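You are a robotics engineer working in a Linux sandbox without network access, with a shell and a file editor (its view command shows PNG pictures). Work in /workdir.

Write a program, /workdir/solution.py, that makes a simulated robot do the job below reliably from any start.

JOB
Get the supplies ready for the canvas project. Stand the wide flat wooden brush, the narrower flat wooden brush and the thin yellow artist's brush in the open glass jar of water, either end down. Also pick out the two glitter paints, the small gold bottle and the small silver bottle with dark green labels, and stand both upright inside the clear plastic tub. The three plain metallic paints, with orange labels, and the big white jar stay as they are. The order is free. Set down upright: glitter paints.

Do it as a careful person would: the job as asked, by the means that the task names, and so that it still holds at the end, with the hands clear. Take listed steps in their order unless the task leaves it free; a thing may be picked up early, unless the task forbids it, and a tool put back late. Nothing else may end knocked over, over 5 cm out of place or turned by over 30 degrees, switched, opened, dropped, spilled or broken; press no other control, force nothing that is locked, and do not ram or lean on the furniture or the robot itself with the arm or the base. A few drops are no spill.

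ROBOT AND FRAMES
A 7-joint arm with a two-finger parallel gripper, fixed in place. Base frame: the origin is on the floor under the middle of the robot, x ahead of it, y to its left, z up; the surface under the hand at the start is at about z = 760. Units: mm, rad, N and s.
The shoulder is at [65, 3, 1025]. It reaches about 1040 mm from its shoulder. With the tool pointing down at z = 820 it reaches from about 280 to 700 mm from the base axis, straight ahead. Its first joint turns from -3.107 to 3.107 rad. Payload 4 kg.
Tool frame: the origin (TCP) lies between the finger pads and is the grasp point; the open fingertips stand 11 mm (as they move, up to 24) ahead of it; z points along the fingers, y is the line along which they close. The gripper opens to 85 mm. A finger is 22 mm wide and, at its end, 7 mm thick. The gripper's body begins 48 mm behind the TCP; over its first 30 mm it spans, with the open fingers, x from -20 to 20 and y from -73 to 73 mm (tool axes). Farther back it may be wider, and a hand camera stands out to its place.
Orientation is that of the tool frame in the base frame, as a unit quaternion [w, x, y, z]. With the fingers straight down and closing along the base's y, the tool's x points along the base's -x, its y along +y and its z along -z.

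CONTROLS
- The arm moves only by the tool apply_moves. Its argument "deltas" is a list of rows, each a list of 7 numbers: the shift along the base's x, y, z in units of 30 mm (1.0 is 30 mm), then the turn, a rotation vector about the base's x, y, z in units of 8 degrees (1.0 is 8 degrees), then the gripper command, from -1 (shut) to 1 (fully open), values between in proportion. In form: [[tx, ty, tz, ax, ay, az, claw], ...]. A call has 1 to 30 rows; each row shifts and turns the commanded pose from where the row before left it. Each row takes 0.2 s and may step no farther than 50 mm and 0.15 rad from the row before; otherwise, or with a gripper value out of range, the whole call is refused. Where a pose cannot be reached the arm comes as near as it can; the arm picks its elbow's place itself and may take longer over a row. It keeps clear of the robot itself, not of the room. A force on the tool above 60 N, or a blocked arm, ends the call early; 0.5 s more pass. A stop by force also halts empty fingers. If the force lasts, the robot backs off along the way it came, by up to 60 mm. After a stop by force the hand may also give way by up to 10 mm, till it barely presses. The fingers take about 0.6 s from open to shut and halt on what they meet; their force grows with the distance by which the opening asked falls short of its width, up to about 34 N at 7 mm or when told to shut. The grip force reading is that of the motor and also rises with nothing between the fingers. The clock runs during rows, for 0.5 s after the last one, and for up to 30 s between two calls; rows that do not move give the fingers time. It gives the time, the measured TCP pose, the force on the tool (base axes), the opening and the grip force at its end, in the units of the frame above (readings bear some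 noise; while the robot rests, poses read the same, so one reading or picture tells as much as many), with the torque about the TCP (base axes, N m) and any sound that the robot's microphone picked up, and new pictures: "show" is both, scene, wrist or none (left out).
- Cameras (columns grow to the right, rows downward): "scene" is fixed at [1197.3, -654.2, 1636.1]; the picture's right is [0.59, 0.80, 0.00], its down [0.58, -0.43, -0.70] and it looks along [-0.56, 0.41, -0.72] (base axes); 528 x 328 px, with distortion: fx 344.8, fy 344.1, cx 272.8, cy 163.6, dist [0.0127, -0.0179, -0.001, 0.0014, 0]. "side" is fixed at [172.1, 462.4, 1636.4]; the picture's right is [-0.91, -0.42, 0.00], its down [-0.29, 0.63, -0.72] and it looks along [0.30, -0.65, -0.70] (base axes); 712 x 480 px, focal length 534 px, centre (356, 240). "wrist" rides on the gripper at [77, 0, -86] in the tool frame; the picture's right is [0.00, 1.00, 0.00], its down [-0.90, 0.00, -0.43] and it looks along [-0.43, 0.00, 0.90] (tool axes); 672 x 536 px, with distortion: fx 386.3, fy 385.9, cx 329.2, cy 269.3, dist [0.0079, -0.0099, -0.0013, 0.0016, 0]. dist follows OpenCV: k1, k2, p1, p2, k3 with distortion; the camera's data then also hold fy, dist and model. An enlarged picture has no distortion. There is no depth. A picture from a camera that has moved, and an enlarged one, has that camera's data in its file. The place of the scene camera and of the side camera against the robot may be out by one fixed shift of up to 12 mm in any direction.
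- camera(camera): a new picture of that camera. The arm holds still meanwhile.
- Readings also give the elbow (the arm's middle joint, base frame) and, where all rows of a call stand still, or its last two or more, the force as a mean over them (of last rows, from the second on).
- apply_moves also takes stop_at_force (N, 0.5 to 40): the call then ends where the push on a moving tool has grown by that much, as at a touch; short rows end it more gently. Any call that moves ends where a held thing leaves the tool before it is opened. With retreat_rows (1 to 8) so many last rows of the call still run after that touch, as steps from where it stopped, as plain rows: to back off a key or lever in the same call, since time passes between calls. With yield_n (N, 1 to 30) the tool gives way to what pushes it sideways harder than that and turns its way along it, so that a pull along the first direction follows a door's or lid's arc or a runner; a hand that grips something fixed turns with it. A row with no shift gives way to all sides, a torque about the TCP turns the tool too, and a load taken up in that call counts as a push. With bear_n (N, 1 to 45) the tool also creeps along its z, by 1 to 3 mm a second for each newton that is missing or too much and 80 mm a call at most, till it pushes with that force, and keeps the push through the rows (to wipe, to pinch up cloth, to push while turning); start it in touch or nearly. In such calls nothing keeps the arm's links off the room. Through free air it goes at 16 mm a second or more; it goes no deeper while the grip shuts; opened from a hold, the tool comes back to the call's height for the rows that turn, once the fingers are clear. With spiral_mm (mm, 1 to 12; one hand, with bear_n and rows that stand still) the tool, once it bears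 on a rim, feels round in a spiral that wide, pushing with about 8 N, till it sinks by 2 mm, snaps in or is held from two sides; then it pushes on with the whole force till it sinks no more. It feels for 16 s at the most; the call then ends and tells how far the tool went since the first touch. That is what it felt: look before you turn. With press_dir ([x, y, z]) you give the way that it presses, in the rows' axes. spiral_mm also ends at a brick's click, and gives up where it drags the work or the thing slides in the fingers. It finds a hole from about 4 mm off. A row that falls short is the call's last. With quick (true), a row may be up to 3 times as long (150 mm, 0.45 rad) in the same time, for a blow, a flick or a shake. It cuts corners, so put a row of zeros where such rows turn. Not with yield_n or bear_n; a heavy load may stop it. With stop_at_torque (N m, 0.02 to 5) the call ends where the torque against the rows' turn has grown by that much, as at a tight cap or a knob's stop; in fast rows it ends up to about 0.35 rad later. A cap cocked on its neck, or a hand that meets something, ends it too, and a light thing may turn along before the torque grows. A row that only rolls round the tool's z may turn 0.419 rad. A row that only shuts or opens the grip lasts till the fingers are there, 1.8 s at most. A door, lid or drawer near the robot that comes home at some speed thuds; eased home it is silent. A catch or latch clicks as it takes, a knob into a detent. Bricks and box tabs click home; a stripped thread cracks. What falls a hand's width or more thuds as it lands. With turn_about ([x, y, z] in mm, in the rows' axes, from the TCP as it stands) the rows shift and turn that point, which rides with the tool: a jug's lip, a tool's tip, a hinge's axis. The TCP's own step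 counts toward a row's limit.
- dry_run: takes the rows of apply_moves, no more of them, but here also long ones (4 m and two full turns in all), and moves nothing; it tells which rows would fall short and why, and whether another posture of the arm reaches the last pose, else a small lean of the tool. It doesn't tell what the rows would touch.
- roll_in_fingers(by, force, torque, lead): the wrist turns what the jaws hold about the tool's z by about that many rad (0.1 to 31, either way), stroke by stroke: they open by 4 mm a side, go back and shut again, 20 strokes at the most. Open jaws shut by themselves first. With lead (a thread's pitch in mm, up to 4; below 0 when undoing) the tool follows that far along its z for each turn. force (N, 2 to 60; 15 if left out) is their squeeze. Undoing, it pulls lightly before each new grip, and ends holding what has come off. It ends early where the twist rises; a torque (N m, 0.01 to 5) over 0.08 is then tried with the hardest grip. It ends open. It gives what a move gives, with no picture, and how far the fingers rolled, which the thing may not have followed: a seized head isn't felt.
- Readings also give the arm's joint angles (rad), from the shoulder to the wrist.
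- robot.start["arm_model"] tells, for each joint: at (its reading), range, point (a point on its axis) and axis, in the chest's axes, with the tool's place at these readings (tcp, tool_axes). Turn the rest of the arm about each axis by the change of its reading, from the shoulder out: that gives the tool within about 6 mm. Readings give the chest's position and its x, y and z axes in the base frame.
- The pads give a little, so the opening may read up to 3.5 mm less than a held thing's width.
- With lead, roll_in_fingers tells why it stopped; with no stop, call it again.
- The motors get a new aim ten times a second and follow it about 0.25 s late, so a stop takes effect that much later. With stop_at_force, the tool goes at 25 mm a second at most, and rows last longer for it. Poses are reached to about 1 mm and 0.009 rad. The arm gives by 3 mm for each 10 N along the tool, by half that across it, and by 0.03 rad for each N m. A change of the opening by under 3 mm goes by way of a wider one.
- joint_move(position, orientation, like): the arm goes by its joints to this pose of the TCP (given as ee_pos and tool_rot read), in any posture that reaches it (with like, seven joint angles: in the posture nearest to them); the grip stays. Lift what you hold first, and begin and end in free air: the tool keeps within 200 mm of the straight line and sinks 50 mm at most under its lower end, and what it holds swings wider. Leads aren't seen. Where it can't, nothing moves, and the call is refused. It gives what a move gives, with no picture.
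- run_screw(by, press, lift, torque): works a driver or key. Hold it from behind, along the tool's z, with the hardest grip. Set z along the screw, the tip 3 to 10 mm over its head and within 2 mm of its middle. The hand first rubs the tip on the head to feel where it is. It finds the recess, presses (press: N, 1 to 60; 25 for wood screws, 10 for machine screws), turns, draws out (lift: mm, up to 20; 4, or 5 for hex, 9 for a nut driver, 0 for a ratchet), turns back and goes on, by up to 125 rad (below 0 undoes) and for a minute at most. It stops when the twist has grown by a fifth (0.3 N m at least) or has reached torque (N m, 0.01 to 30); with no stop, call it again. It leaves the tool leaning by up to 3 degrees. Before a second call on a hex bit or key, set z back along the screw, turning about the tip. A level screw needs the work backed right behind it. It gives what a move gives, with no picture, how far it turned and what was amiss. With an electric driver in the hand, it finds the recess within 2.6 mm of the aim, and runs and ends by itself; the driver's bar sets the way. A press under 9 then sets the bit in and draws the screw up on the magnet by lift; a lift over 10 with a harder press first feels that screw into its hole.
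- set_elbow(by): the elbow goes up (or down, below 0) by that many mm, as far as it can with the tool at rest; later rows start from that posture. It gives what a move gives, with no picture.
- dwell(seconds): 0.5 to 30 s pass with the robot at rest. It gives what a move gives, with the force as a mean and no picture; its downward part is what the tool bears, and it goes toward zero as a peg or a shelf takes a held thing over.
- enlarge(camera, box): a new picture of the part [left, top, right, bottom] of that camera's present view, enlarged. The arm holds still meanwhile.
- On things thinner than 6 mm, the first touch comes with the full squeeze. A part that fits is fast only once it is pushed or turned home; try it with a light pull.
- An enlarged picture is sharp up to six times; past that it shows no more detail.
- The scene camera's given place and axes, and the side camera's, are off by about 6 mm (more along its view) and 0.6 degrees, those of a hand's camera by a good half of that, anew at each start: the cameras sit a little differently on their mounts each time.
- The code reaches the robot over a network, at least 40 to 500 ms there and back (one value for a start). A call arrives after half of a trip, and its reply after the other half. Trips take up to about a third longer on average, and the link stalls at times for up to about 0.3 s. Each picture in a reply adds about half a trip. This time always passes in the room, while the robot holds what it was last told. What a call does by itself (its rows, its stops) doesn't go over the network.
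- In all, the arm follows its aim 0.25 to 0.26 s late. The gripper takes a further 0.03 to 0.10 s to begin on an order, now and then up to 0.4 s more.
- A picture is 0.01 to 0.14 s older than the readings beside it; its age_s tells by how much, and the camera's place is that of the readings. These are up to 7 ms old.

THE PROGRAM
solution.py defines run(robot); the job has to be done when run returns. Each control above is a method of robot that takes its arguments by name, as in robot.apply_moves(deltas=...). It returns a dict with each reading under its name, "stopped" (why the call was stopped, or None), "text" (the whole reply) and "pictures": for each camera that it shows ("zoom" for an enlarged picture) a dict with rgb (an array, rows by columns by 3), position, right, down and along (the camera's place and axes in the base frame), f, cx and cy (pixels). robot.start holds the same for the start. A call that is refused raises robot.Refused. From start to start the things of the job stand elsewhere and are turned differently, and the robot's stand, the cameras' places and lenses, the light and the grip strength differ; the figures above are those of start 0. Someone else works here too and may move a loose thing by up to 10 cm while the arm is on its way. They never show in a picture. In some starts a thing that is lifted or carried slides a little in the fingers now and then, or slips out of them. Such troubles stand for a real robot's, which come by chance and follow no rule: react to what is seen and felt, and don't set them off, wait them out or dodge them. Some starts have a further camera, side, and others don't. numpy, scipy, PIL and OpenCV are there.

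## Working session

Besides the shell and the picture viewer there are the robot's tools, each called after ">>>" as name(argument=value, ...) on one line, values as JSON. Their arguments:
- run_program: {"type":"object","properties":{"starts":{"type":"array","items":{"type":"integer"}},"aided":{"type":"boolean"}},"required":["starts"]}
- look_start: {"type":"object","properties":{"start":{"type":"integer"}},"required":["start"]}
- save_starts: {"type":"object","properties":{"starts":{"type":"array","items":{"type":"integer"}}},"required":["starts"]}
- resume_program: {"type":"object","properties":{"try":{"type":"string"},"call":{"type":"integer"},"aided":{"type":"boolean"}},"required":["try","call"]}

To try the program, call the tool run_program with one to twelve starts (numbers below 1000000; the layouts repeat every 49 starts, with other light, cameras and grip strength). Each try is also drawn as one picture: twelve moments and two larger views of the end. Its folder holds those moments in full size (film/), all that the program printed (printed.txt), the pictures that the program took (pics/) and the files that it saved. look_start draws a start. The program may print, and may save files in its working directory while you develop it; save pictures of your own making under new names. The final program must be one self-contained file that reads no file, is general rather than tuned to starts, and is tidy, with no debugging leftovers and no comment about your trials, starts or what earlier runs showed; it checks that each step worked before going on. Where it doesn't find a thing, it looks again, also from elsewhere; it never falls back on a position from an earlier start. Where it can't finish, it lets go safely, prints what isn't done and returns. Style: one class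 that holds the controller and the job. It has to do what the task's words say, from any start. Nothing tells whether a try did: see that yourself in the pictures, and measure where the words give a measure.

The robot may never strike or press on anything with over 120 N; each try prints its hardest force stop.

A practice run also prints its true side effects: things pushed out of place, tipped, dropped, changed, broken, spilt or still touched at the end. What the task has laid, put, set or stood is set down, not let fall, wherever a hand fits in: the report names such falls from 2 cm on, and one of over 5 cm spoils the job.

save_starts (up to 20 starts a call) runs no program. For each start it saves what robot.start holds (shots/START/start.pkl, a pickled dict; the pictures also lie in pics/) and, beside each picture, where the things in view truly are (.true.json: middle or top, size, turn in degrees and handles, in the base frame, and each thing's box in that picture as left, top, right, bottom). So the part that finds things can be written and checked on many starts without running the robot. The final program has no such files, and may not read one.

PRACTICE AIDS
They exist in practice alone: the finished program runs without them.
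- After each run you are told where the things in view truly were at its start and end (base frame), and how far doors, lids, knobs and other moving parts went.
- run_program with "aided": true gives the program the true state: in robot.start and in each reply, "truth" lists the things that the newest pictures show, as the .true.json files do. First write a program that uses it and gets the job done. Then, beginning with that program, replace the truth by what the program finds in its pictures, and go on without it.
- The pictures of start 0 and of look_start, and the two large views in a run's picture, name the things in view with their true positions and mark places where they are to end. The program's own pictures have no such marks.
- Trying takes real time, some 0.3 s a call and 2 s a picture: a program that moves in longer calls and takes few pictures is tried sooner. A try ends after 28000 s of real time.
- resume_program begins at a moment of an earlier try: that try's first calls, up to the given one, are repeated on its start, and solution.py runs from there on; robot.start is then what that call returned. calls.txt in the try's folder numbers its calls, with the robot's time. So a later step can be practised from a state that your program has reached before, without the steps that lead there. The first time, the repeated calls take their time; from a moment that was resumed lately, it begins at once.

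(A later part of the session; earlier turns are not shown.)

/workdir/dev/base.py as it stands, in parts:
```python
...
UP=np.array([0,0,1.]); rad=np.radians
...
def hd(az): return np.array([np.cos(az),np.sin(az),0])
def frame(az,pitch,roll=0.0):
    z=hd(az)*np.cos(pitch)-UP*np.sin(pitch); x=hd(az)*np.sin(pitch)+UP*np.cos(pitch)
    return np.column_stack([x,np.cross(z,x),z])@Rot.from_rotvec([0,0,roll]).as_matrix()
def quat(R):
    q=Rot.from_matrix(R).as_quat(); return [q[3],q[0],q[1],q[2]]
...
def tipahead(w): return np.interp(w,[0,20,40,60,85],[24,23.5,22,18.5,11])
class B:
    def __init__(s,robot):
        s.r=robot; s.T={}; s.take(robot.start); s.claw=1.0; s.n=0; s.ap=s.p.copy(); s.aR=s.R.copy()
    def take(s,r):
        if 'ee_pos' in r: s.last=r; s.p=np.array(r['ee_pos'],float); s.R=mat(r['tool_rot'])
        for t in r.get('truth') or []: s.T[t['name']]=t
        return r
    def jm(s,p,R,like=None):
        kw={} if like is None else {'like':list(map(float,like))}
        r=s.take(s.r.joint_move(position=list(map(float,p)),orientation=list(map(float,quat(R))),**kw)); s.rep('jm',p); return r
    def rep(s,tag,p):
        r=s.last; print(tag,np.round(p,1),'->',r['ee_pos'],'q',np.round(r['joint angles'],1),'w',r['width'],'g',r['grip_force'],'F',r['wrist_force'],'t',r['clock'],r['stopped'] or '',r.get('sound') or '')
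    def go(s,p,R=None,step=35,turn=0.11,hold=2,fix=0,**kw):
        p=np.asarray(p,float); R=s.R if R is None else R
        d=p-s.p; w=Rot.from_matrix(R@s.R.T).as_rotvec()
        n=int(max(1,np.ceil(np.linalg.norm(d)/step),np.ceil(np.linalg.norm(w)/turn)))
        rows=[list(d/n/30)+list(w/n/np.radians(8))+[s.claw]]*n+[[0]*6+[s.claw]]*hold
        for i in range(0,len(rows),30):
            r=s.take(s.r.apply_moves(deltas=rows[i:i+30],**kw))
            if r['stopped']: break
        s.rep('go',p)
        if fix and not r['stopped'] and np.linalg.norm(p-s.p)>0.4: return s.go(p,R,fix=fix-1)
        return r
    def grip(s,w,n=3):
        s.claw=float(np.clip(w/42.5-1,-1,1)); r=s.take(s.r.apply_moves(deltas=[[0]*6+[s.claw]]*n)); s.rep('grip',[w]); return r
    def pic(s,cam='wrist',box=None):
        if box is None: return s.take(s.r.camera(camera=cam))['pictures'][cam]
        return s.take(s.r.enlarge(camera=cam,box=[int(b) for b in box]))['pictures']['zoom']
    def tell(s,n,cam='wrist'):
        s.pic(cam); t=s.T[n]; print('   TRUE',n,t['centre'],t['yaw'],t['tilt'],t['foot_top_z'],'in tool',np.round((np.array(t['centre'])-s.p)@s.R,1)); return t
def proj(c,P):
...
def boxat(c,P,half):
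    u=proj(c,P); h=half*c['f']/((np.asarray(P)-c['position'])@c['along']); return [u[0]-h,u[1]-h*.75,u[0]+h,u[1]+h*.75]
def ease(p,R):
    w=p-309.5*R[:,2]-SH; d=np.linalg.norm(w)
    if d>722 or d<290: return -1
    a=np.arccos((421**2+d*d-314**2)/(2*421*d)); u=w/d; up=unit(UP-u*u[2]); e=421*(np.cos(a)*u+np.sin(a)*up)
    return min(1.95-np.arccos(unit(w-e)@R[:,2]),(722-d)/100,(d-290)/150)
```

View /workdir/dev/a.png

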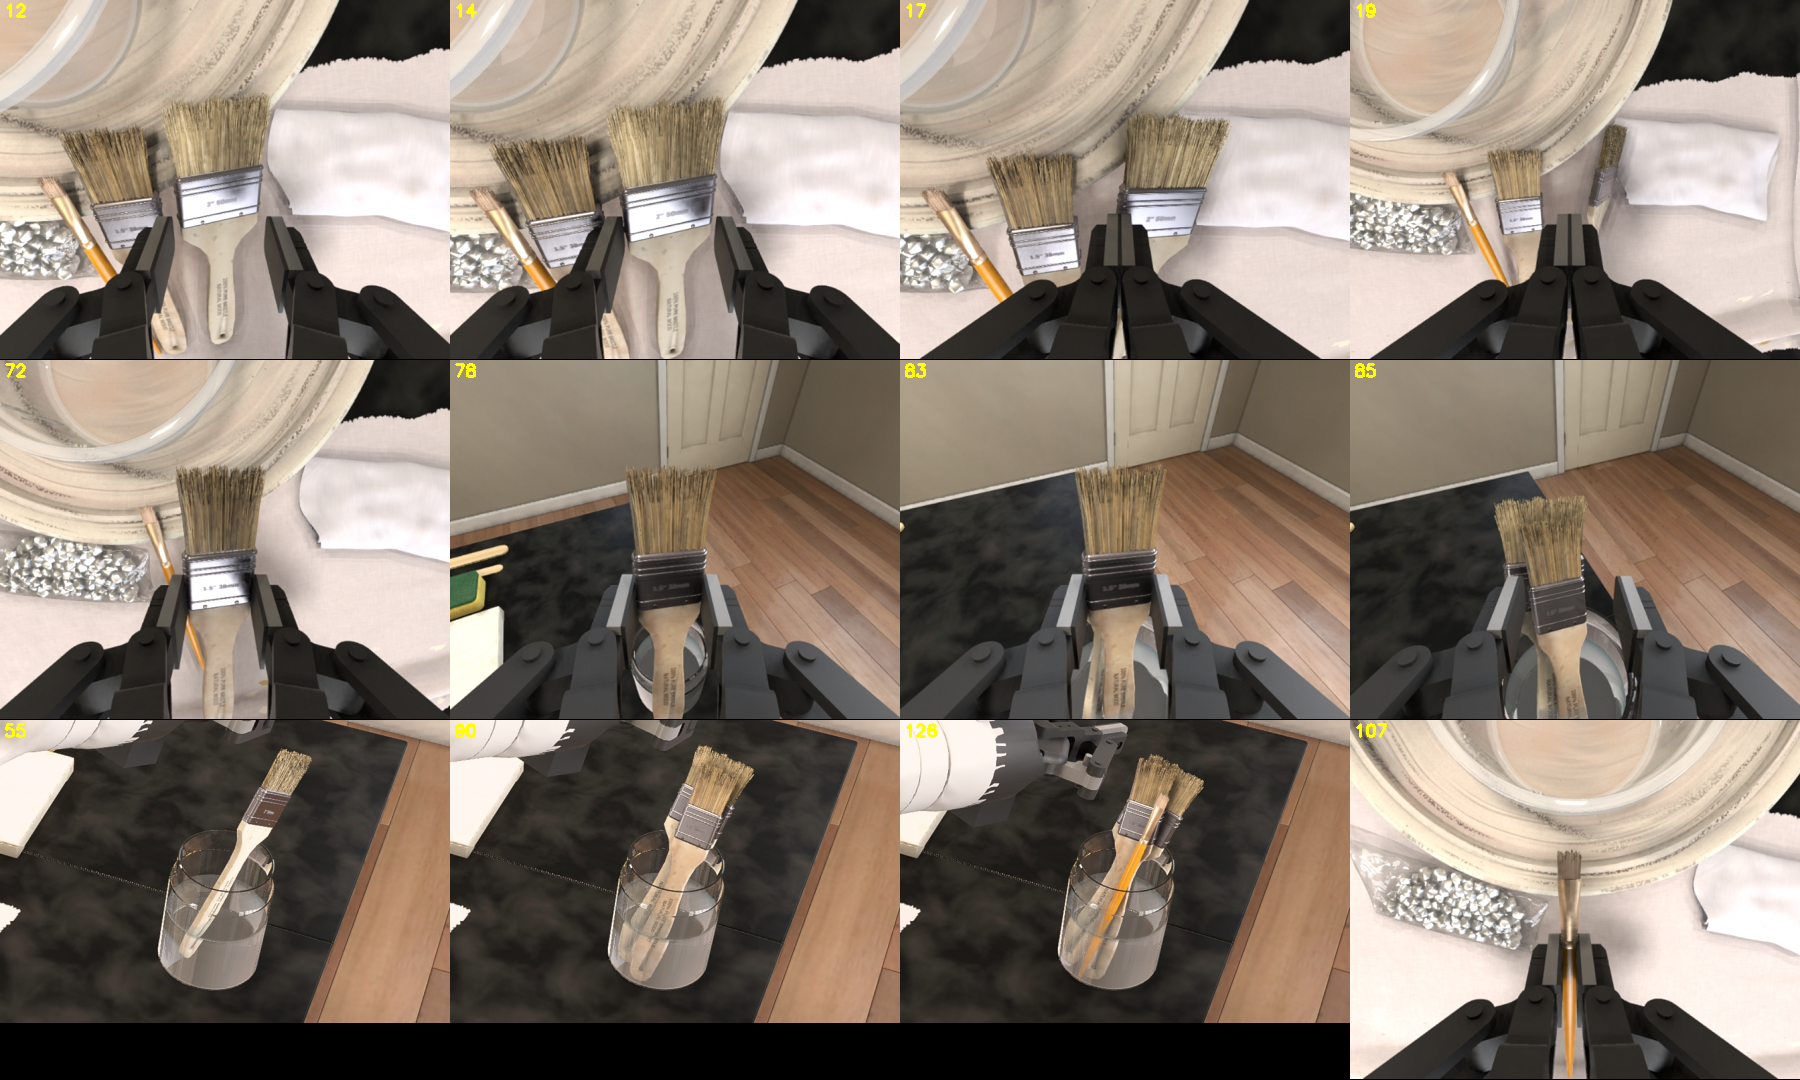

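```bash
cd /workdir; python3 - <<'E'
s=open('dev/base.py').read()
a=s.index("    def jm("); b=s.index("    def grip(")
s=s[:a]+'''    def jm(s,p,R,like=None):
        kw={} if like is None else {'like':list(map(float,like))}
        r=s.take(s.r.joint_move(position=list(map(float,p)),orientation=list(map(float,quat(R))),**kw)); s.ap=np.array(p,float); s.aR=R; s.rep('jm',p); return r
    def rep(s,tag,p):
        r=s.last; log(tag,np.round(p,1),'->',np.round(s.p-p,1) if len(p)==3 else '','w',r['width'],'g',r['grip_force'],'F',r['wrist_force'],'t',r['clock'],(r['stopped'] or '')[:110],[ (k,v) for k,v in r.items() if k not in KNOWN and k!='text'] or '')
    def go(s,p,R=None,step=35,turn=0.11,hold=0,fix=0,**kw):
        p=np.asarray(p,float); R=s.aR if R is None else R
        d=p-s.ap; w=Rot.from_matrix(R@s.aR.T).as_rotvec()
        n=int(max(1,np.ceil(np.linalg.norm(d)/step),np.ceil(np.linalg.norm(w)/turn)))
        rows=[list(d/n/30)+list(w/n/np.radians(8))+[s.claw]]*n+[[0]*6+[s.claw]]*hold
        for i in range(0,len(rows),30):
            r=s.take(s.r.apply_moves(deltas=rows[i:i+30],**kw))
            if r['stopped']: break
        s.ap,s.aR=(s.p.copy(),s.R.copy()) if r['stopped'] else (p,R)
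        s.rep('go',p)
        return r
'''+s[b:]
s=s.replace("print('   TRUE'","log('   TRUE'").replace("class B:",'''KNOWN={'stopped','clock','ee_pos','tool_rot','wrist_force','moment','width','grip_force','joint angles','elbow','chest position','chest axes','pictures','truth','mean force'}
def log(*a):
    with open('log.txt','a') as f: print(*a,file=f)
class B:''').replace("for t in r.get('truth') or []: s.T[t['name']]=t","""for t in r.get('truth') or []:
            o=s.T.get(t['name'])
            if o and 'pictures' in r and r['pictures'] and t['name']!=getattr(s,'held','') and 'cap' not in t['name'] and 'lid' not in t['name'] and np.linalg.norm(np.array(o['centre'])-t['centre'])>6: log('!!! MOVED',t['name'],o['centre'],t['centre'],o.get('yaw'),t.get('yaw'),t.get('tilt'),'tcp',s.p)
            s.T[t['name']]=t""")
open('dev/base.py','w').write(s)
E
cat dev/base.py > solution.py; cat >> solution.py <<'E'
def run(robot):
    b=B(robot)
    st=np.array(b.T['round display stand']['centre']); az=np.arctan2(st[1],st[0])
    R=frame(az,rad(64.6))
    b.jm(hd(az)*660+UP*1000,R,[az,0.3,0,1.3,0,1.3,0])
    for k,(n,width,L,s,op,side,push) in enumerate([('yellow artist brush',8,90,42,24,5,5),('narrow chip brush',32,97,36,44,4,5),('wide chip brush',43,97,34,58,0,0)]):
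      for attempt in range(3):
        b.held=''
        t=b.tell(n); y=rad(t['yaw']); pit=rad(26) if t['centre'][2]>790 else 0; a=hd(y)*np.cos(pit)+UP*np.sin(pit); left=hd(y+np.pi/2)
        R=frame(y,rad(72)) if pit else frame(y,rad(100)); g=np.array(t['centre'])+a*s
        depth=tipahead(width)-(11 if pit else 1); tcp=g-R[:,2]*depth
        ent=tcp-a*(s+8)+left*side if pit and push else tcp
        b.grip(op); b.go(ent-R[:,2]*60+UP*40,R); b.tell(n); b.go(ent-R[:,2]*25,R,step=10); t2=b.tell(n)
        if np.linalg.norm(np.array(t2['centre'])-t['centre'])>2: b.go(b.p+UP*80); continue
        b.go(ent,R,step=4,stop_at_force=3); 
        if pit and push:
            b.go(ent+left*push,step=2); b.go(tcp+left*(side+push),step=5,stop_at_force=3)
        b.tell(n); b.held=n; b.grip(0); t=b.tell(n)
        foot=(np.array(t['centre'])-a*L-b.p)@b.R
        b.go(b.p+UP*60,step=15); b.tell(n); b.go(b.p+UP*110-hd(y)*80); b.tell(n)
        if b.last['width']<3: continue
        jar=np.array(b.T['rinsing jar']['centre']); ja=np.arctan2(jar[1],jar[0])
        lean=rad(10); pitch=rad(-18)+pit+lean+(0 if pit else rad(28))
        opts=[(ease(jar+UP*80,frame(ja+d,pitch)),ja+d) for d in rad(np.arange(-100,1,10))]
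        u=max(opts)[1]; R=frame(u,pitch); off=[-5,-14,-18][k]
        tip=np.array([jar[0],jar[1],765])+hd(u)*off+hd(u+np.pi/2)*[20,-14,8][k]; hover=tip-R@foot+UP*140
        b.go(hover-hd(u)*100,R); b.tell(n,'scene'); b.tell(n)
        if b.last['width']<3: b.go(hd(az)*640+UP*1030,frame(az,rad(64.6))); continue
        jar2=np.array(b.T['rinsing jar']['centre']); tip[:2]+=(jar2-jar)[:2]
        b.go(tip-R@foot+UP*140,R); b.tell(n); b.go(tip-R@foot+UP*20,R,step=8,stop_at_force=2.5)
        if not b.last['stopped']: b.go(tip-R@foot-UP*12,R,step=3,stop_at_force=2)
        b.tell(n); b.grip(width+14); b.tell(n); b.go(b.p-R[:,2]*70,step=15); b.go(b.p+UP*130); b.tell(n)
        b.pic('side',boxat(robot.start['pictures']['side'],jar2+UP*40,170))
        b.go(hd(az)*640+UP*1030,frame(az,rad(64.6))); break
    b.grip(85)
    for k,n in enumerate(['gold glitter paint bottle','silver glitter paint bottle']):
      for attempt in range(3):
        b.held=''
        b.go(hd(az)*760+UP*1050,frame(az,rad(45)))
        t=b.tell(n); c=np.array(t['centre']); o=np.array(b.T['silver glitter paint bottle']['centre'])
        if t['tilt']>20: break
        ba=np.arctan2(c[1],c[0])+(rad(-35) if k==0 and np.linalg.norm(o-c)<45 and o[0]>c[0] else 0); g=c+UP*41
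        for pitch in range(65,20,-5):
            R=frame(ba,rad(pitch))
            if ease(g+UP*70,R)>0: break
        log('pitch',pitch)
        tcp=g-R[:,2]*10
        b.grip(38); b.go(tcp+UP*90,R); b.tell(n); b.go(tcp+UP*35,R,step=10); t2=b.tell(n)
        if np.linalg.norm(np.array(t2['centre'])-t['centre'])>2: b.go(b.p+UP*80); continue
        b.go(tcp,R,step=5,stop_at_force=4); b.held=n; b.grip(0); b.tell(n); b.go(tcp+UP*85,R,step=15); b.tell(n)
        if b.last['width']<3: continue
        tub=np.array(b.T['clear mixing tub']['centre']); g2=tub+hd(az)*[22,-22][k]; g2[2]=g[2]
        R2=frame(az,rad(pitch)); b.go(g2-R2[:,2]*10+UP*85,R2,step=15); b.tell(n)
        if b.last['width']<3: continue
        g2[:2]+=(np.array(b.T['clear mixing tub']['centre'])-tub)[:2]; b.go(g2-R2[:,2]*10+UP*85)
        b.go(g2-R2[:,2]*10+UP*15,R2,step=10,stop_at_force=4); b.go(g2-R2[:,2]*10-UP*10,R2,step=3,stop_at_force=2)
        b.tell(n); b.grip(40); b.go(b.p+UP*80); b.tell(n); break
E
```

```text
(no output)
```

>>> run_program(starts=[1,2,3,4,5,6,7,8], aided=true)

```text
start 1: the program ran to its end; ended at 201 s after 134 calls; force stops 0; side effects: none; picture: runs/007_start1/film.png
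truly, at the start (base frame, mm): wide chip brush middle [686.0, -182.0, 803.0], turned -10.0 degrees; rinsing jar middle [361.0, -558.0, 817.0], turned -79.0 degrees; round display stand middle [904.0, -116.0, 794.0], turned -90.0 degrees; narrow chip brush middle [682.0, -138.0, 806.0], turned -6.0 degrees; yellow artist brush middle [675.0, -114.0, 802.0], turned 0.0 degrees; gold glitter paint bottle middle [865.0, -7.0, 867.0], turned -93.0 degrees; clear mixing tub middle [843.0, -117.0, 854.0], turned -90.0 degrees; silver glitter paint bottle middle [889.0, -38.0, 867.0], turned -76.0 degrees
truly, at the end (base frame, mm): wide chip brush middle [371.0, -566.0, 853.0], turned -99.0 degrees; rinsing jar middle [365.0, -561.0, 817.0], turned -72.0 degrees; round display stand middle [904.0, -116.0, 794.0], turned -90.0 degrees; narrow chip brush middle [358.0, -572.0, 852.0], turned -118.0 degrees; yellow artist brush middle [375.0, -576.0, 842.0], turned -115.0 degrees; gold glitter paint bottle middle [865.0, -121.0, 871.0], turned -64.0 degrees; clear mixing tub middle [843.0, -117.0, 854.0], turned -90.0 degrees; silver glitter paint bottle middle [821.0, -115.0, 871.0], turned -81.0 degrees; silver glitter paint flip lid middle [820.0, -115.0, 923.0], turned to -0.0 degrees (shut 0.0, open 150.0); black bottle cap middle [821.0, -115.0, 912.0], turned -81.0 degrees; gold glitter paint flip lid middle [865.0, -121.0, 923.0], turned to -0.0 degrees (shut 0.0, open 150.0); black bottle cap middle [865.0, -121.0, 912.0], turned -64.0 degrees; gold paint flip lid middle [911.0, -172.0, 919.0], turned to -0.0 degrees (shut 0.0, open 150.0); black bottle cap middle [911.0, -172.0, 908.0], turned -98.0 degrees; pearl paint flip lid middle [885.0, -218.0, 919.0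], turned to -0.0 degrees (shut 0.0, open 150.0); black bottle cap middle [886.0, -218.0, 908.0], turned -86.0 degrees
truly, parts that move: gold glitter paint flip lid turns from 0 (shut) to 150 (open) degrees: -0 at the start, -0 to -0 on the way, -0 at the end; silver glitter paint flip lid turns from 0 (shut) to 150 (open) degrees: -0 at the start, -0 to -0 on the way, -0 at the end; pearl paint flip lid turns from 0 (shut) to 150 (open) degrees: -0 at the start, -0 to -0 on the way, -0 at the end; gold paint flip lid turns from 0 (shut) to 150 (open) degrees: -0 at the start, -0 to -0 on the way, -0 at the end

start 2: the program crashed; ended at 44 s after 30 calls; force stops 0; side effects: none; picture: runs/007_start2/film.png
truly, at the start (base frame, mm): wide chip brush middle [686.0, -32.0, 803.0], turned -10.0 degrees; rinsing jar middle [310.0, -271.0, 817.0], turned -60.0 degrees; round display stand middle [904.0, 34.0, 794.0], turned -90.0 degrees; narrow chip brush middle [682.0, 12.0, 806.0], turned -6.0 degrees; yellow artist brush middle [675.0, 36.0, 802.0], turned 0.0 degrees; gold glitter paint bottle middle [1003.0, -35.0, 867.0], turned 67.0 degrees; clear mixing tub middle [843.0, 33.0, 854.0], turned -90.0 degrees; silver glitter paint bottle middle [851.0, 147.0, 867.0], turned -51.0 degrees
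truly, at the end (base frame, mm): wide chip brush middle [686.0, -32.0, 803.0], turned -10.0 degrees; rinsing jar middle [317.0, -277.0, 817.0], turned -50.0 degrees; round display stand middle [904.0, 34.0, 794.0], turned -90.0 degrees; narrow chip brush middle [680.0, 9.0, 806.0], turned -3.0 degrees; yellow artist brush middle [314.0, -289.0, 841.0], turned -139.0 degrees; gold glitter paint bottle middle [1003.0, -35.0, 867.0], turned 67.0 degrees; clear mixing tub middle [843.0, 33.0, 854.0], turned -90.0 degrees; silver glitter paint bottle middle [851.0, 147.0, 867.0], turned -51.0 degrees; small white canvas middle [600.0, -475.0, 768.0], turned -90.0 degrees; white rag middle [718.0, -151.0, 770.0]
truly, parts that move: silver glitter paint flip lid turns from 0 (shut) to 150 (open) degrees: -0 at the start, -0 to -0 on the way, -0 at the end; pearl paint flip lid turns from 0 (shut) to 150 (open) degrees: -0 at the start, -0 to -0 on the way, -0 at the end; gold paint flip lid turns from 0 (shut) to 150 (open) degrees: -0 at the start, -0 to -0 on the way, -0 at the end
Traceback (most recent call last):
  File "solution.py", line 92, in run
    b.pic('side',boxat(robot.start['pictures']['side'],jar2+UP*40,170))
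    ~~~~~^^^^^^^^^^^^^^^^^^^^^^^^^^^^^^^^^^^^^^^^^^^^^^^^^^^^^^^^^^^^^^
  File "solution.py", line 47, in pic
    return s.take(s.r.enlarge(camera=cam,box=[int(b) for b in box]))['pictures']['zoom']
                  ~~~~~~~~~~~^^^^^^^^^^^^^^^^^^^^^^^^^^^^^^^^^^^^^^
Refused: 482 is not a number from 0 to 480

start 3: the program ran to its end; ended at 252 s after 160 calls; force stops 0; side effects: none; picture: runs/007_start3/film.png
truly, at the start (base frame, mm): wide chip brush middle [686.0, -82.0, 803.0], turned -10.0 degrees; rinsing jar middle [325.0, -55.0, 817.0], turned 80.0 degrees; round display stand middle [904.0, -16.0, 794.0], turned -90.0 degrees; narrow chip brush middle [682.0, -38.0, 806.0], turned -6.0 degrees; yellow artist brush middle [675.0, -14.0, 802.0], turned 0.0 degrees; gold glitter paint bottle middle [974.0, 97.0, 867.0], turned 97.0 degrees; clear mixing tub middle [843.0, -17.0, 854.0], turned -90.0 degrees; silver glitter paint bottle middle [849.0, 91.0, 867.0], turned -47.0 degrees
truly, at the end (base frame, mm): wide chip brush middle [329.0, -50.0, 859.0], turned -105.0 degrees; rinsing jar middle [327.0, -59.0, 817.0], turned 81.0 degrees; round display stand middle [904.0, -16.0, 794.0], turned -90.0 degrees; narrow chip brush middle [325.0, -70.0, 852.0], turned -70.0 degrees; yellow artist brush middle [330.0, -74.0, 842.0], turned -128.0 degrees; gold glitter paint bottle middle [974.0, 96.0, 867.0], turned 98.0 degrees; clear mixing tub middle [839.0, -17.0, 854.0], turned -91.0 degrees; silver glitter paint bottle middle [819.0, -16.0, 871.0], turned -52.0 degrees; silver glitter paint flip lid middle [819.0, -16.0, 923.0], turned to -0.0 degrees (shut 0.0, open 150.0); black bottle cap middle [819.0, -16.0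, 912.0], turned -52.0 degrees; gold paint flip lid middle [911.0, -72.0, 919.0], turned to -0.0 degrees (shut 0.0, open 150.0); black bottle cap middle [911.0, -72.0, 908.0], turned -98.0 degrees; pearl paint flip lid middle [885.0, -118.0, 919.0], turned to -0.0 degrees (shut 0.0, open 150.0); black bottle cap middle [886.0, -118.0, 908.0], turned -86.0 degrees; brown jar lid middle [961.0, 10.0, 945.0], turned -89.0 degrees; gold paint bottle middle [911.0, -72.0, 867.0], turned -98.0 degrees
truly, parts that move: silver glitter paint flip lid turns from 0 (shut) to 150 (open) degrees: -0 at the start, -0 to -0 on the way, -0 at the end; pearl paint flip lid turns from 0 (shut) to 150 (open) degrees: -0 at the start, -0 to -0 on the way, -0 at the end; gold paint flip lid turns from 0 (shut) to 150 (open) degrees: -0 at the start, -0 to -0 on the way, -0 at the end; silver paint flip lid turns from 0 (shut) to 150 (open) degrees: -0 at the start, -0 to -0 on the way, -0 at the end; gold glitter paint flip lid turns from 0 (shut) to 150 (open) degrees: -0 at the start, -0 to -0 on the way, -0 at the end

start 4: the program ran to its end; ended at 235 s after 162 calls; force stops 0; side effects: none; picture: runs/007_start4/film.png
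truly, at the start (base frame, mm): wide chip brush middle [686.0, -132.0, 803.0], turned -10.0 degrees; rinsing jar middle [349.0, -206.0, 817.0], turned -127.0 degrees; round display stand middle [904.0, -66.0, 794.0], turned -90.0 degrees; narrow chip brush middle [682.0, -88.0, 806.0], turned -6.0 degrees; yellow artist brush middle [675.0, -64.0, 802.0], turned 0.0 degrees; gold glitter paint bottle middle [865.0, 43.0, 867.0], turned -93.0 degrees; clear mixing tub middle [843.0, -67.0, 854.0], turned -90.0 degrees; silver glitter paint bottle middle [889.0, 12.0, 867.0], turned -76.0 degrees; drop cloth middle [643.0, -91.0, 763.0]; zip bag middle [723.0, 32.0, 789.0]
truly, at the end (base frame, mm): wide chip brush middle [462.0, -94.0, 764.0], turned -96.0 degrees; rinsing jar middle [359.0, -218.0, 817.0], turned -107.0 degrees; round display stand middle [904.0, -66.0, 794.0], turned -90.0 degrees; narrow chip brush middle [351.0, -226.0, 851.0], turned -103.0 degrees; yellow artist brush middle [364.0, -230.0, 841.0], turned -112.0 degrees; gold glitter paint bottle middle [867.0, -68.0, 871.0], turned -63.0 degrees; clear mixing tub middle [843.0, -67.0, 854.0], turned -90.0 degrees; silver glitter paint bottle middle [822.0, -67.0, 871.0], turned -81.0 degrees; silver glitter paint flip lid middle [822.0, -67.0, 923.0], turned to -0.0 degrees (shut 0.0, open 150.0); black bottle cap middle [822.0, -67.0, 912.0], turned -81.0 degrees; gold glitter paint flip lid middle [867.0, -68.0, 923.0], turned to -0.0 degrees (shut 0.0, open 150.0); black bottle cap middle [867.0, -68.0, 912.0], turned -63.0 degrees; gold paint flip lid middle [911.0, -122.0, 919.0], turned to -0.0 degrees (shut 0.0, open 150.0); black bottle cap middle [911.0, -122.0, 908.0], turned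 -98.0 degrees; pearl paint flip lid middle [885.0, -168.0, 919.0], turned to -0.0 degrees (shut 0.0, open 150.0); black bottle cap middle [886.0, -168.0, 908.0], turned -86.0 degrees
truly, parts that move: gold glitter paint flip lid turns from 0 (shut) to 150 (open) degrees: -0 at the start, -0 to -0 on the way, -0 at the end; silver glitter paint flip lid turns from 0 (shut) to 150 (open) degrees: -0 at the start, -0 to -0 on the way, -0 at the end; pearl paint flip lid turns from 0 (shut) to 150 (open) degrees: -0 at the start, -0 to -0 on the way, -0 at the end; gold paint flip lid turns from 0 (shut) to 150 (open) degrees: -0 at the start, -0 to -0 on the way, -0 at the end

start 5: the program ran to its end; ended at 219 s after 134 calls; force stops 0; side effects: none; picture: runs/007_start5/film.png
truly, at the start (base frame, mm): wide chip brush middle [686.0, -132.0, 803.0], turned -10.0 degrees; rinsing jar middle [396.0, -360.0, 817.0], turned -106.0 degrees; round display stand middle [904.0, -66.0, 794.0], turned -90.0 degrees; narrow chip brush middle [682.0, -88.0, 806.0], turned -6.0 degrees; yellow artist brush middle [675.0, -64.0, 802.0], turned 0.0 degrees; gold glitter paint bottle middle [865.0, 43.0, 867.0], turned -93.0 degrees; clear mixing tub middle [843.0, -67.0, 854.0], turned -90.0 degrees; silver glitter paint bottle middle [889.0, 12.0, 867.0], turned -76.0 degrees; drop cloth middle [643.0, -91.0, 763.0]
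truly, at the end (base frame, mm): wide chip brush middle [407.0, -368.0, 854.0], turned -102.0 degrees; rinsing jar middle [400.0, -362.0, 817.0], turned -101.0 degrees; round display stand middle [904.0, -66.0, 794.0], turned -90.0 degrees; narrow chip brush middle [397.0, -374.0, 852.0], turned -72.0 degrees; yellow artist brush middle [405.0, -379.0, 844.0], turned -117.0 degrees; gold glitter paint bottle middle [857.0, -69.0, 871.0], turned -64.0 degrees; clear mixing tub middle [835.0, -67.0, 854.0], turned -91.0 degrees; silver glitter paint bottle middle [813.0, -66.0, 871.0], turned -80.0 degrees; silver glitter paint flip lid middle [813.0, -66.0, 923.0], turned to -0.0 degrees (shut 0.0, open 150.0); black bottle cap middle [813.0, -66.0, 912.0], turned -80.0 degrees; gold glitter paint flip lid middle [857.0, -69.0, 923.0], turned to -0.0 degrees (shut 0.0, open 150.0); black bottle cap middle [857.0, -69.0, 912.0], turned -64.0 degrees; gold paint flip lid middle [911.0, -122.0, 919.0], turned to -0.0 degrees (shut 0.0, open 150.0); black bottle cap middle [911.0, -122.0, 908.0], turned -98.0 degrees; pearl paint flip lid middle [886.0, -168.0, 919.0], turned to -0.0 degrees (shut 0.0, open 150.0); black bottle cap middle [886.0, -168.0, 908.0], turned -86.0 degrees
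truly, parts that move: gold glitter paint flip lid turns from 0 (shut) to 150 (open) degrees: -0 at the start, -0 to -0 on the way, -0 at the end; silver glitter paint flip lid turns from 0 (shut) to 150 (open) degrees: -0 at the start, -0 to -0 on the way, -0 at the end; pearl paint flip lid turns from 0 (shut) to 150 (open) degrees: -0 at the start, -0 to -0 on the way, -0 at the end; gold paint flip lid turns from 0 (shut) to 150 (open) degrees: -0 at the start, -0 to -0 on the way, -0 at the end

start 6: the program ran to its end; ended at 187 s after 162 calls; force stops 0; side effects: none; picture: runs/007_start6/film.png
truly, at the start (base frame, mm): wide chip brush middle [686.0, -232.0, 803.0], turned -10.0 degrees; rinsing jar middle [308.0, -458.0, 817.0], turned 146.0 degrees; round display stand middle [904.0, -166.0, 794.0], turned -90.0 degrees; narrow chip brush middle [682.0, -188.0, 806.0], turned -6.0 degrees; yellow artist brush middle [675.0, -164.0, 802.0], turned 0.0 degrees; gold glitter paint bottle middle [865.0, -57.0, 867.0], turned -93.0 degrees; clear mixing tub middle [843.0, -167.0, 854.0], turned -90.0 degrees; silver glitter paint bottle middle [889.0, -88.0, 867.0], turned -76.0 degrees
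truly, at the end (base frame, mm): wide chip brush middle [676.0, -243.0, 778.0], turned -29.0 degrees; rinsing jar middle [312.0, -460.0, 817.0], turned 152.0 degrees; round display stand middle [904.0, -166.0, 794.0], turned -90.0 degrees; narrow chip brush middle [302.0, -467.0, 851.0], turned -113.0 degrees; yellow artist brush middle [315.0, -474.0, 841.0], turned -122.0 degrees; gold glitter paint bottle middle [783.0, -130.0, 871.0], turned -98.0 degrees; clear mixing tub middle [812.0, -149.0, 854.0], turned -91.0 degrees; silver glitter paint bottle middle [889.0, -88.0, 867.0], turned -76.0 degrees; gold glitter paint flip lid middle [782.0, -130.0, 923.0], turned to -0.0 degrees (shut 0.0, open 150.0); black bottle cap middle [783.0, -130.0, 912.0], turned -98.0 degrees; silver glitter paint flip lid middle [889.0, -88.0, 919.0], turned to -0.0 degrees (shut 0.0, open 150.0); black bottle cap middle [889.0, -88.0, 908.0], turned -76.0 degrees; gold paint flip lid middle [911.0, -222.0, 919.0], turned to -0.0 degrees (shut 0.0, open 150.0); brown jar lid middle [961.0, -140.0, 945.0], turned -89.0 degrees; black bottle cap middle [911.0, -222.0, 908.0], turned -98.0 degrees; pearl paint flip lid middle [886.0, -268.0, 919.0], turned to -0.0 degrees (shut 0.0, open 150.0)
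truly, parts that move: gold glitter paint flip lid turns from 0 (shut) to 150 (open) degrees: -0 at the start, -0 to 0.2 on the way, -0 at the end; silver glitter paint flip lid turns from 0 (shut) to 150 (open) degrees: -0 at the start, -0 to -0 on the way, -0 at the end; pearl paint flip lid turns from 0 (shut) to 150 (open) degrees: -0 at the start, -0 to -0 on the way, -0 at the end; gold paint flip lid turns from 0 (shut) to 150 (open) degrees: -0 at the start, -0 to -0 on the way, -0 at the end

start 7: the program ran to its end; ended at 169 s after 134 calls; force stops 0; side effects: none; picture: runs/007_start7/film.png
truly, at the start (base frame, mm): wide chip brush middle [686.0, -132.0, 803.0], turned -10.0 degrees; rinsing jar middle [285.0, -217.0, 817.0], turned 158.0 degrees; round display stand middle [904.0, -66.0, 794.0], turned -90.0 degrees; narrow chip brush middle [682.0, -88.0, 806.0], turned -6.0 degrees; yellow artist brush middle [675.0, -64.0, 802.0], turned 0.0 degrees; gold glitter paint bottle middle [865.0, 43.0, 867.0], turned -93.0 degrees; clear mixing tub middle [843.0, -67.0, 854.0], turned -90.0 degrees; silver glitter paint bottle middle [889.0, 12.0, 867.0], turned -76.0 degrees
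truly, at the end (base frame, mm): wide chip brush middle [287.0, -221.0, 882.0], turned -115.0 degrees; rinsing jar middle [289.0, -222.0, 817.0], turned 165.0 degrees; round display stand middle [904.0, -66.0, 794.0], turned -90.0 degrees; narrow chip brush middle [278.0, -229.0, 851.0], turned -120.0 degrees; yellow artist brush middle [289.0, -235.0, 842.0], turned -131.0 degrees; gold glitter paint bottle middle [866.0, -69.0, 871.0], turned -63.0 degrees; clear mixing tub middle [843.0, -67.0, 854.0], turned -90.0 degrees; silver glitter paint bottle middle [821.0, -65.0, 871.0], turned -81.0 degrees; silver glitter paint flip lid middle [820.0, -65.0, 923.0], turned to -0.0 degrees (shut 0.0, open 150.0); black bottle cap middle [821.0, -65.0, 912.0], turned -81.0 degrees; gold glitter paint flip lid middle [866.0, -69.0, 923.0], turned to -0.0 degrees (shut 0.0, open 150.0); black bottle cap middle [866.0, -69.0, 912.0], turned -63.0 degrees; gold paint flip lid middle [911.0, -122.0, 919.0], turned to -0.0 degrees (shut 0.0, open 150.0); black bottle cap middle [911.0, -122.0, 908.0], turned -98.0 degrees; pearl paint flip lid middle [885.0, -168.0, 919.0], turned to -0.0 degrees (shut 0.0, open 150.0); black bottle cap middle [886.0, -168.0, 908.0], turned -86.0 degrees
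truly, parts that move: gold glitter paint flip lid turns from 0 (shut) to 150 (open) degrees: -0 at the start, -0 to -0 on the way, -0 at the end; silver glitter paint flip lid turns from 0 (shut) to 150 (open) degrees: -0 at the start, -0 to -0 on the way, -0 at the end; pearl paint flip lid turns from 0 (shut) to 150 (open) degrees: -0 at the start, -0 to -0 on the way, -0 at the end; gold paint flip lid turns from 0 (shut) to 150 (open) degrees: -0 at the start, -0 to -0 on the way, -0 at the end

start 8: the program ran to its end; ended at 226 s after 133 calls; force stops 0; side effects: none; picture: runs/007_start8/film.png
truly, at the start (base frame, mm): wide chip brush middle [686.0, -32.0, 803.0], turned -10.0 degrees; rinsing jar middle [286.0, -331.0, 817.0], turned 84.0 degrees; round display stand middle [904.0, 34.0, 794.0], turned -90.0 degrees; narrow chip brush middle [682.0, 12.0, 806.0], turned -6.0 degrees; yellow artist brush middle [675.0, 36.0, 802.0], turned 0.0 degrees; gold glitter paint bottle middle [865.0, 143.0, 867.0], turned -93.0 degrees; clear mixing tub middle [843.0, 33.0, 854.0], turned -90.0 degrees; silver glitter paint bottle middle [889.0, 112.0, 867.0], turned -76.0 degrees
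truly, at the end (base frame, mm): wide chip brush middle [296.0, -339.0, 855.0], turned -110.0 degrees; rinsing jar middle [291.0, -335.0, 817.0], turned 92.0 degrees; round display stand middle [904.0, 35.0, 794.0], turned -90.0 degrees; narrow chip brush middle [279.0, -341.0, 851.0], turned -110.0 degrees; yellow artist brush middle [294.0, -350.0, 842.0], turned -130.0 degrees; gold glitter paint bottle middle [860.0, 34.0, 871.0], turned -65.0 degrees; clear mixing tub middle [836.0, 34.0, 854.0], turned -93.0 degrees; silver glitter paint bottle middle [814.0, 34.0, 871.0], turned -83.0 degrees; silver glitter paint flip lid middle [814.0, 34.0, 923.0], turned to -0.0 degrees (shut 0.0, open 150.0); black bottle cap middle [814.0, 34.0, 912.0], turned -83.0 degrees; gold glitter paint flip lid middle [860.0, 34.0, 923.0], turned to -0.0 degrees (shut 0.0, open 150.0); black bottle cap middle [860.0, 34.0, 912.0], turned -65.0 degrees; gold paint flip lid middle [911.0, -22.0, 919.0], turned to -0.0 degrees (shut 0.0, open 150.0); black bottle cap middle [911.0, -22.0, 908.0], turned -98.0 degrees; pearl paint flip lid middle [885.0, -68.0, 919.0], turned to -0.0 degrees (shut 0.0, open 150.0); black bottle cap middle [886.0, -68.0, 908.0], turned -86.0 degrees
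truly, parts that move: gold glitter paint flip lid turns from 0 (shut) to 150 (open) degrees: -0 at the start, -0 to -0 on the way, -0 at the end; pearl paint flip lid turns from 0 (shut) to 150 (open) degrees: -0 at the start, -0 to -0 on the way, -0 at the end; silver glitter paint flip lid turns from 0 (shut) to 150 (open) degrees: -0 at the start, -0 to 0.1 on the way, -0 at the end; gold paint flip lid turns from 0 (shut) to 150 (open) degrees: -0 at the start, -0 to -0 on the way, -0 at the end
```

```bash
cd /workdir; for s in 3 4 5 6 8; do echo == $s; grep -n "MOVED\|sound" runs/007_start$s/log.txt | cut -c1-170; done; echo; grep -n "wide\|sound" runs/007_start4/log.txt | cut -c1-150 | head -14; echo; grep "TRUE" runs/007_start6/log.txt | cut -c9-130 | awk '{ $2=""; $3=""; print }' | tail -n +21 | head -42
```

```text
== 3
40:!!! MOVED wide chip brush [683.0, -107.0, 791.0] [685.0, -109.0, 781.0] -23.0 -23.0 59 tcp [708.7 -34.  829.6]
== 4
== 5
== 6
== 8
42:!!! MOVED wide chip brush [677.0, -42.0, 797.0] [675.0, -51.0, 780.0] -18.0 -22.0 62 tcp [709.5  17.6 831.9]

61:   TRUE wide chip brush [665.0, -144.0, 766.0] -19.0 4 [759.0, 773.0] in tool [-82.2  95.5 251.7]
64:   TRUE wide chip brush [665.0, -144.0, 766.0] -19.0 4 [759.0, 773.0] in tool [-24.9   2.3 127.9]
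66:   TRUE wide chip brush [665.0, -144.0, 766.0] -19.0 4 [759.0, 773.0] in tool [-31.1   1.7  51.7]
68:   TRUE wide chip brush [665.0, -144.0, 766.0] -19.0 4 [759.0, 773.0] in tool [-30.7   1.9  35.3]
70:   TRUE wide chip brush [667.0, -135.0, 765.0] -14.0 0 [760.0, 770.0] in tool [-31.4  -7.4  36.1]
72:   TRUE wide chip brush [667.0, -135.0, 765.0] -14.0 0 [760.0, 770.0] in tool [-22.1  -7.5  95.8]
74:   TRUE wide chip brush [667.0, -135.0, 765.0] -14.0 0 [760.0, 770.0] in tool [ 74.1  -6.2 191.4]
75:   TRUE wide chip brush [667.0, -135.0, 765.0] -14.0 0 [760.0, 770.0] in tool [ 74.1  -6.2 191.4]
78:   TRUE wide chip brush [667.0, -135.0, 765.0] -14.0 0 [760.0, 770.0] in tool [-18.2   0.9 133. ]
80:   TRUE wide chip brush [667.0, -135.0, 765.0] -14.0 0 [760.0, 770.0] in tool [-24.7   0.6  57.3]
82:   TRUE wide chip brush [667.0, -135.0, 765.0] -14.0 0 [760.0, 770.0] in tool [-22.9   0.3  31.6]
84:   TRUE wide chip brush [666.0, -135.0, 765.0] -14.0 0 [760.0, 769.0] in tool [-23.9   0.6  33.5]
86:   TRUE wide chip brush [666.0, -135.0, 765.0] -14.0 0 [760.0, 770.0] in tool [-20.    1.1  47.8]
88:   TRUE wide chip brush [666.0, -135.0, 765.0] -14.0 0 [760.0, 770.0] in tool [ 78.1   0.6 141. ]

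narrow   [343.0, -367.0, 998.0] -118.0 83 [901.0, 1095.0] in tool [-32.8 0.1 14.8]
narrow   [343.0, -367.0, 998.0] -118.0 83 [902.0, 1095.0] in tool [-32.8 0.1 14.8]
narrow   [297.0, -456.0, 997.0] -118.0 83 [901.0, 1094.0] in tool [-32.8 0.4 15.5]
narrow   [299.0, -457.0, 861.0] -118.0 83 [764.0, 957.0] in tool [-32.1 -0.1 15. ]
narrow   [302.0, -467.0, 851.0] -113.0 61 [763.0, 938.0] in tool [-39.3 -7.1 25.4]
narrow   [302.0, -467.0, 851.0] -113.0 61 [763.0, 938.0] in tool [-163.9 -6. 134.8]
wide   [675.0, -250.0, 780.0] -22.0 63 [746.0, 813.0] in tool [-44.2 122.7 256. ]
wide   [675.0, -250.0, 780.0] -22.0 63 [746.0, 813.0] in tool [-14.6 20.4 143.4]
wide   [675.0, -250.0, 780.0] -22.0 63 [746.0, 813.0] in tool [-12.2 20.4 69.5]
wide   [675.0, -250.0, 780.0] -22.0 63 [746.0, 813.0] in tool [-9.7 19.6 44. ]
wide   [676.0, -243.0, 778.0] -29.0 48 [749.0, 807.0] in tool [-11.2 12.6 46.7]
wide   [676.0, -243.0, 778.0] -29.0 48 [749.0, 807.0] in tool [ 19.2 34.4 129.4]
wide   [676.0, -243.0, 778.0] -29.0 48 [749.0, 807.0] in tool [133. 59. 256.9]
wide   [676.0, -243.0, 778.0] -29.0 48 [749.0, 807.0] in tool [133. 59. 256.9]
wide   [676.0, -243.0, 778.0] -29.0 48 [749.0, 807.0] in tool [-11.4 15.2 144.1]
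wide   [676.0, -243.0, 778.0] -29.0 48 [749.0, 807.0] in tool [-9.9 15.8 70.2]
wide   [676.0, -243.0, 778.0] -29.0 48 [749.0, 807.0] in tool [-7.2 15.6 44.3]
wide   [676.0, -243.0, 778.0] -29.0 48 [749.0, 807.0] in tool [-7.1 15.8 44.7]
wide   [676.0, -243.0, 778.0] -29.0 48 [749.0, 807.0] in tool [ 24.9 32.4 127.5]
wide   [676.0, -243.0, 778.0] -29.0 48 [749.0, 807.0] in tool [139.9 52.2 255.7]
wide   [676.0, -243.0, 778.0] -29.0 48 [749.0, 807.0] in tool [139.9 52.2 255.7]
wide   [676.0, -243.0, 778.0] -29.0 48 [749.0, 807.0] in tool [-11.5 15.6 144.4]
wide   [676.0, -243.0, 778.0] -29.0 48 [749.0, 807.0] in tool [-10.4 14.9 69. ]
wide   [676.0, -243.0, 778.0] -29.0 48 [749.0, 807.0] in tool [-6.8 15.3 45.3]
wide   [676.0, -243.0, 778.0] -29.0 48 [749.0, 807.0] in tool [-7.8 15.2 44.9]
wide   [676.0, -243.0, 778.0] -29.0 48 [749.0, 807.0] in tool [ 23.3 32.4 127.8]
wide   [676.0, -243.0, 778.0] -29.0 48 [749.0, 807.0] in tool [137.9 53.2 255.8]
gold   bottle [865.0, -57.0, 867.0] -93.0 0 [821.0, 913.0] in tool [-83.1 -77.2 225.7]
gold   bottle [865.0, -57.0, 867.0] -93.0 0 [821.0, 913.0] in tool [-69.4 8.6 152.7]
gold   bottle [865.0, -57.0, 867.0] -93.0 0 [821.0, 913.0] in tool [-36. 10.9 107.4]
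gold   bottle [865.0, -57.0, 867.0] -93.0 0 [821.0, 913.0] in tool [-15.5 11.5 79.5]
gold   bottle [865.0, -57.0, 867.0] -93.0 0 [821.0, 913.0] in tool [-65.8 8.9 148.6]
gold   bottle [865.0, -57.0, 867.0] -93.0 0 [821.0, 913.0] in tool [-84.6 -77.7 225.1]
gold   bottle [865.0, -57.0, 867.0] -93.0 0 [821.0, 913.0] in tool [-69.6 9. 152.4]
gold   bottle [865.0, -57.0, 867.0] -93.0 0 [821.0, 913.0] in tool [-36.3 10.4 108.1]
gold   bottle [865.0, -57.0, 867.0] -93.0 0 [821.0, 913.0] in tool [-16.5 11.1 80.6]
gold   bottle [865.0, -57.0, 867.0] -93.0 0 [821.0, 913.0] in tool [-66.7 9.2 148.6]
gold   bottle [865.0, -57.0, 867.0] -93.0 0 [821.0, 913.0] in tool [-83.4 -77.5 226.2]
gold   bottle [865.0, -57.0, 867.0] -93.0 0 [821.0, 913.0] in tool [-71.3 8.4 153.2]
gold   bottle [865.0, -57.0, 867.0] -93.0 0 [821.0, 913.0] in tool [-36.9 10.6 109.3]
gold   bottle [865.0, -57.0, 867.0] -93.0 0 [821.0, 913.0] in tool [-16.9 11. 80.4]
gold   bottle [865.0, -57.0, 867.0] -93.0 0 [821.0, 913.0] in tool [-67.7 9.1 149.7]
```

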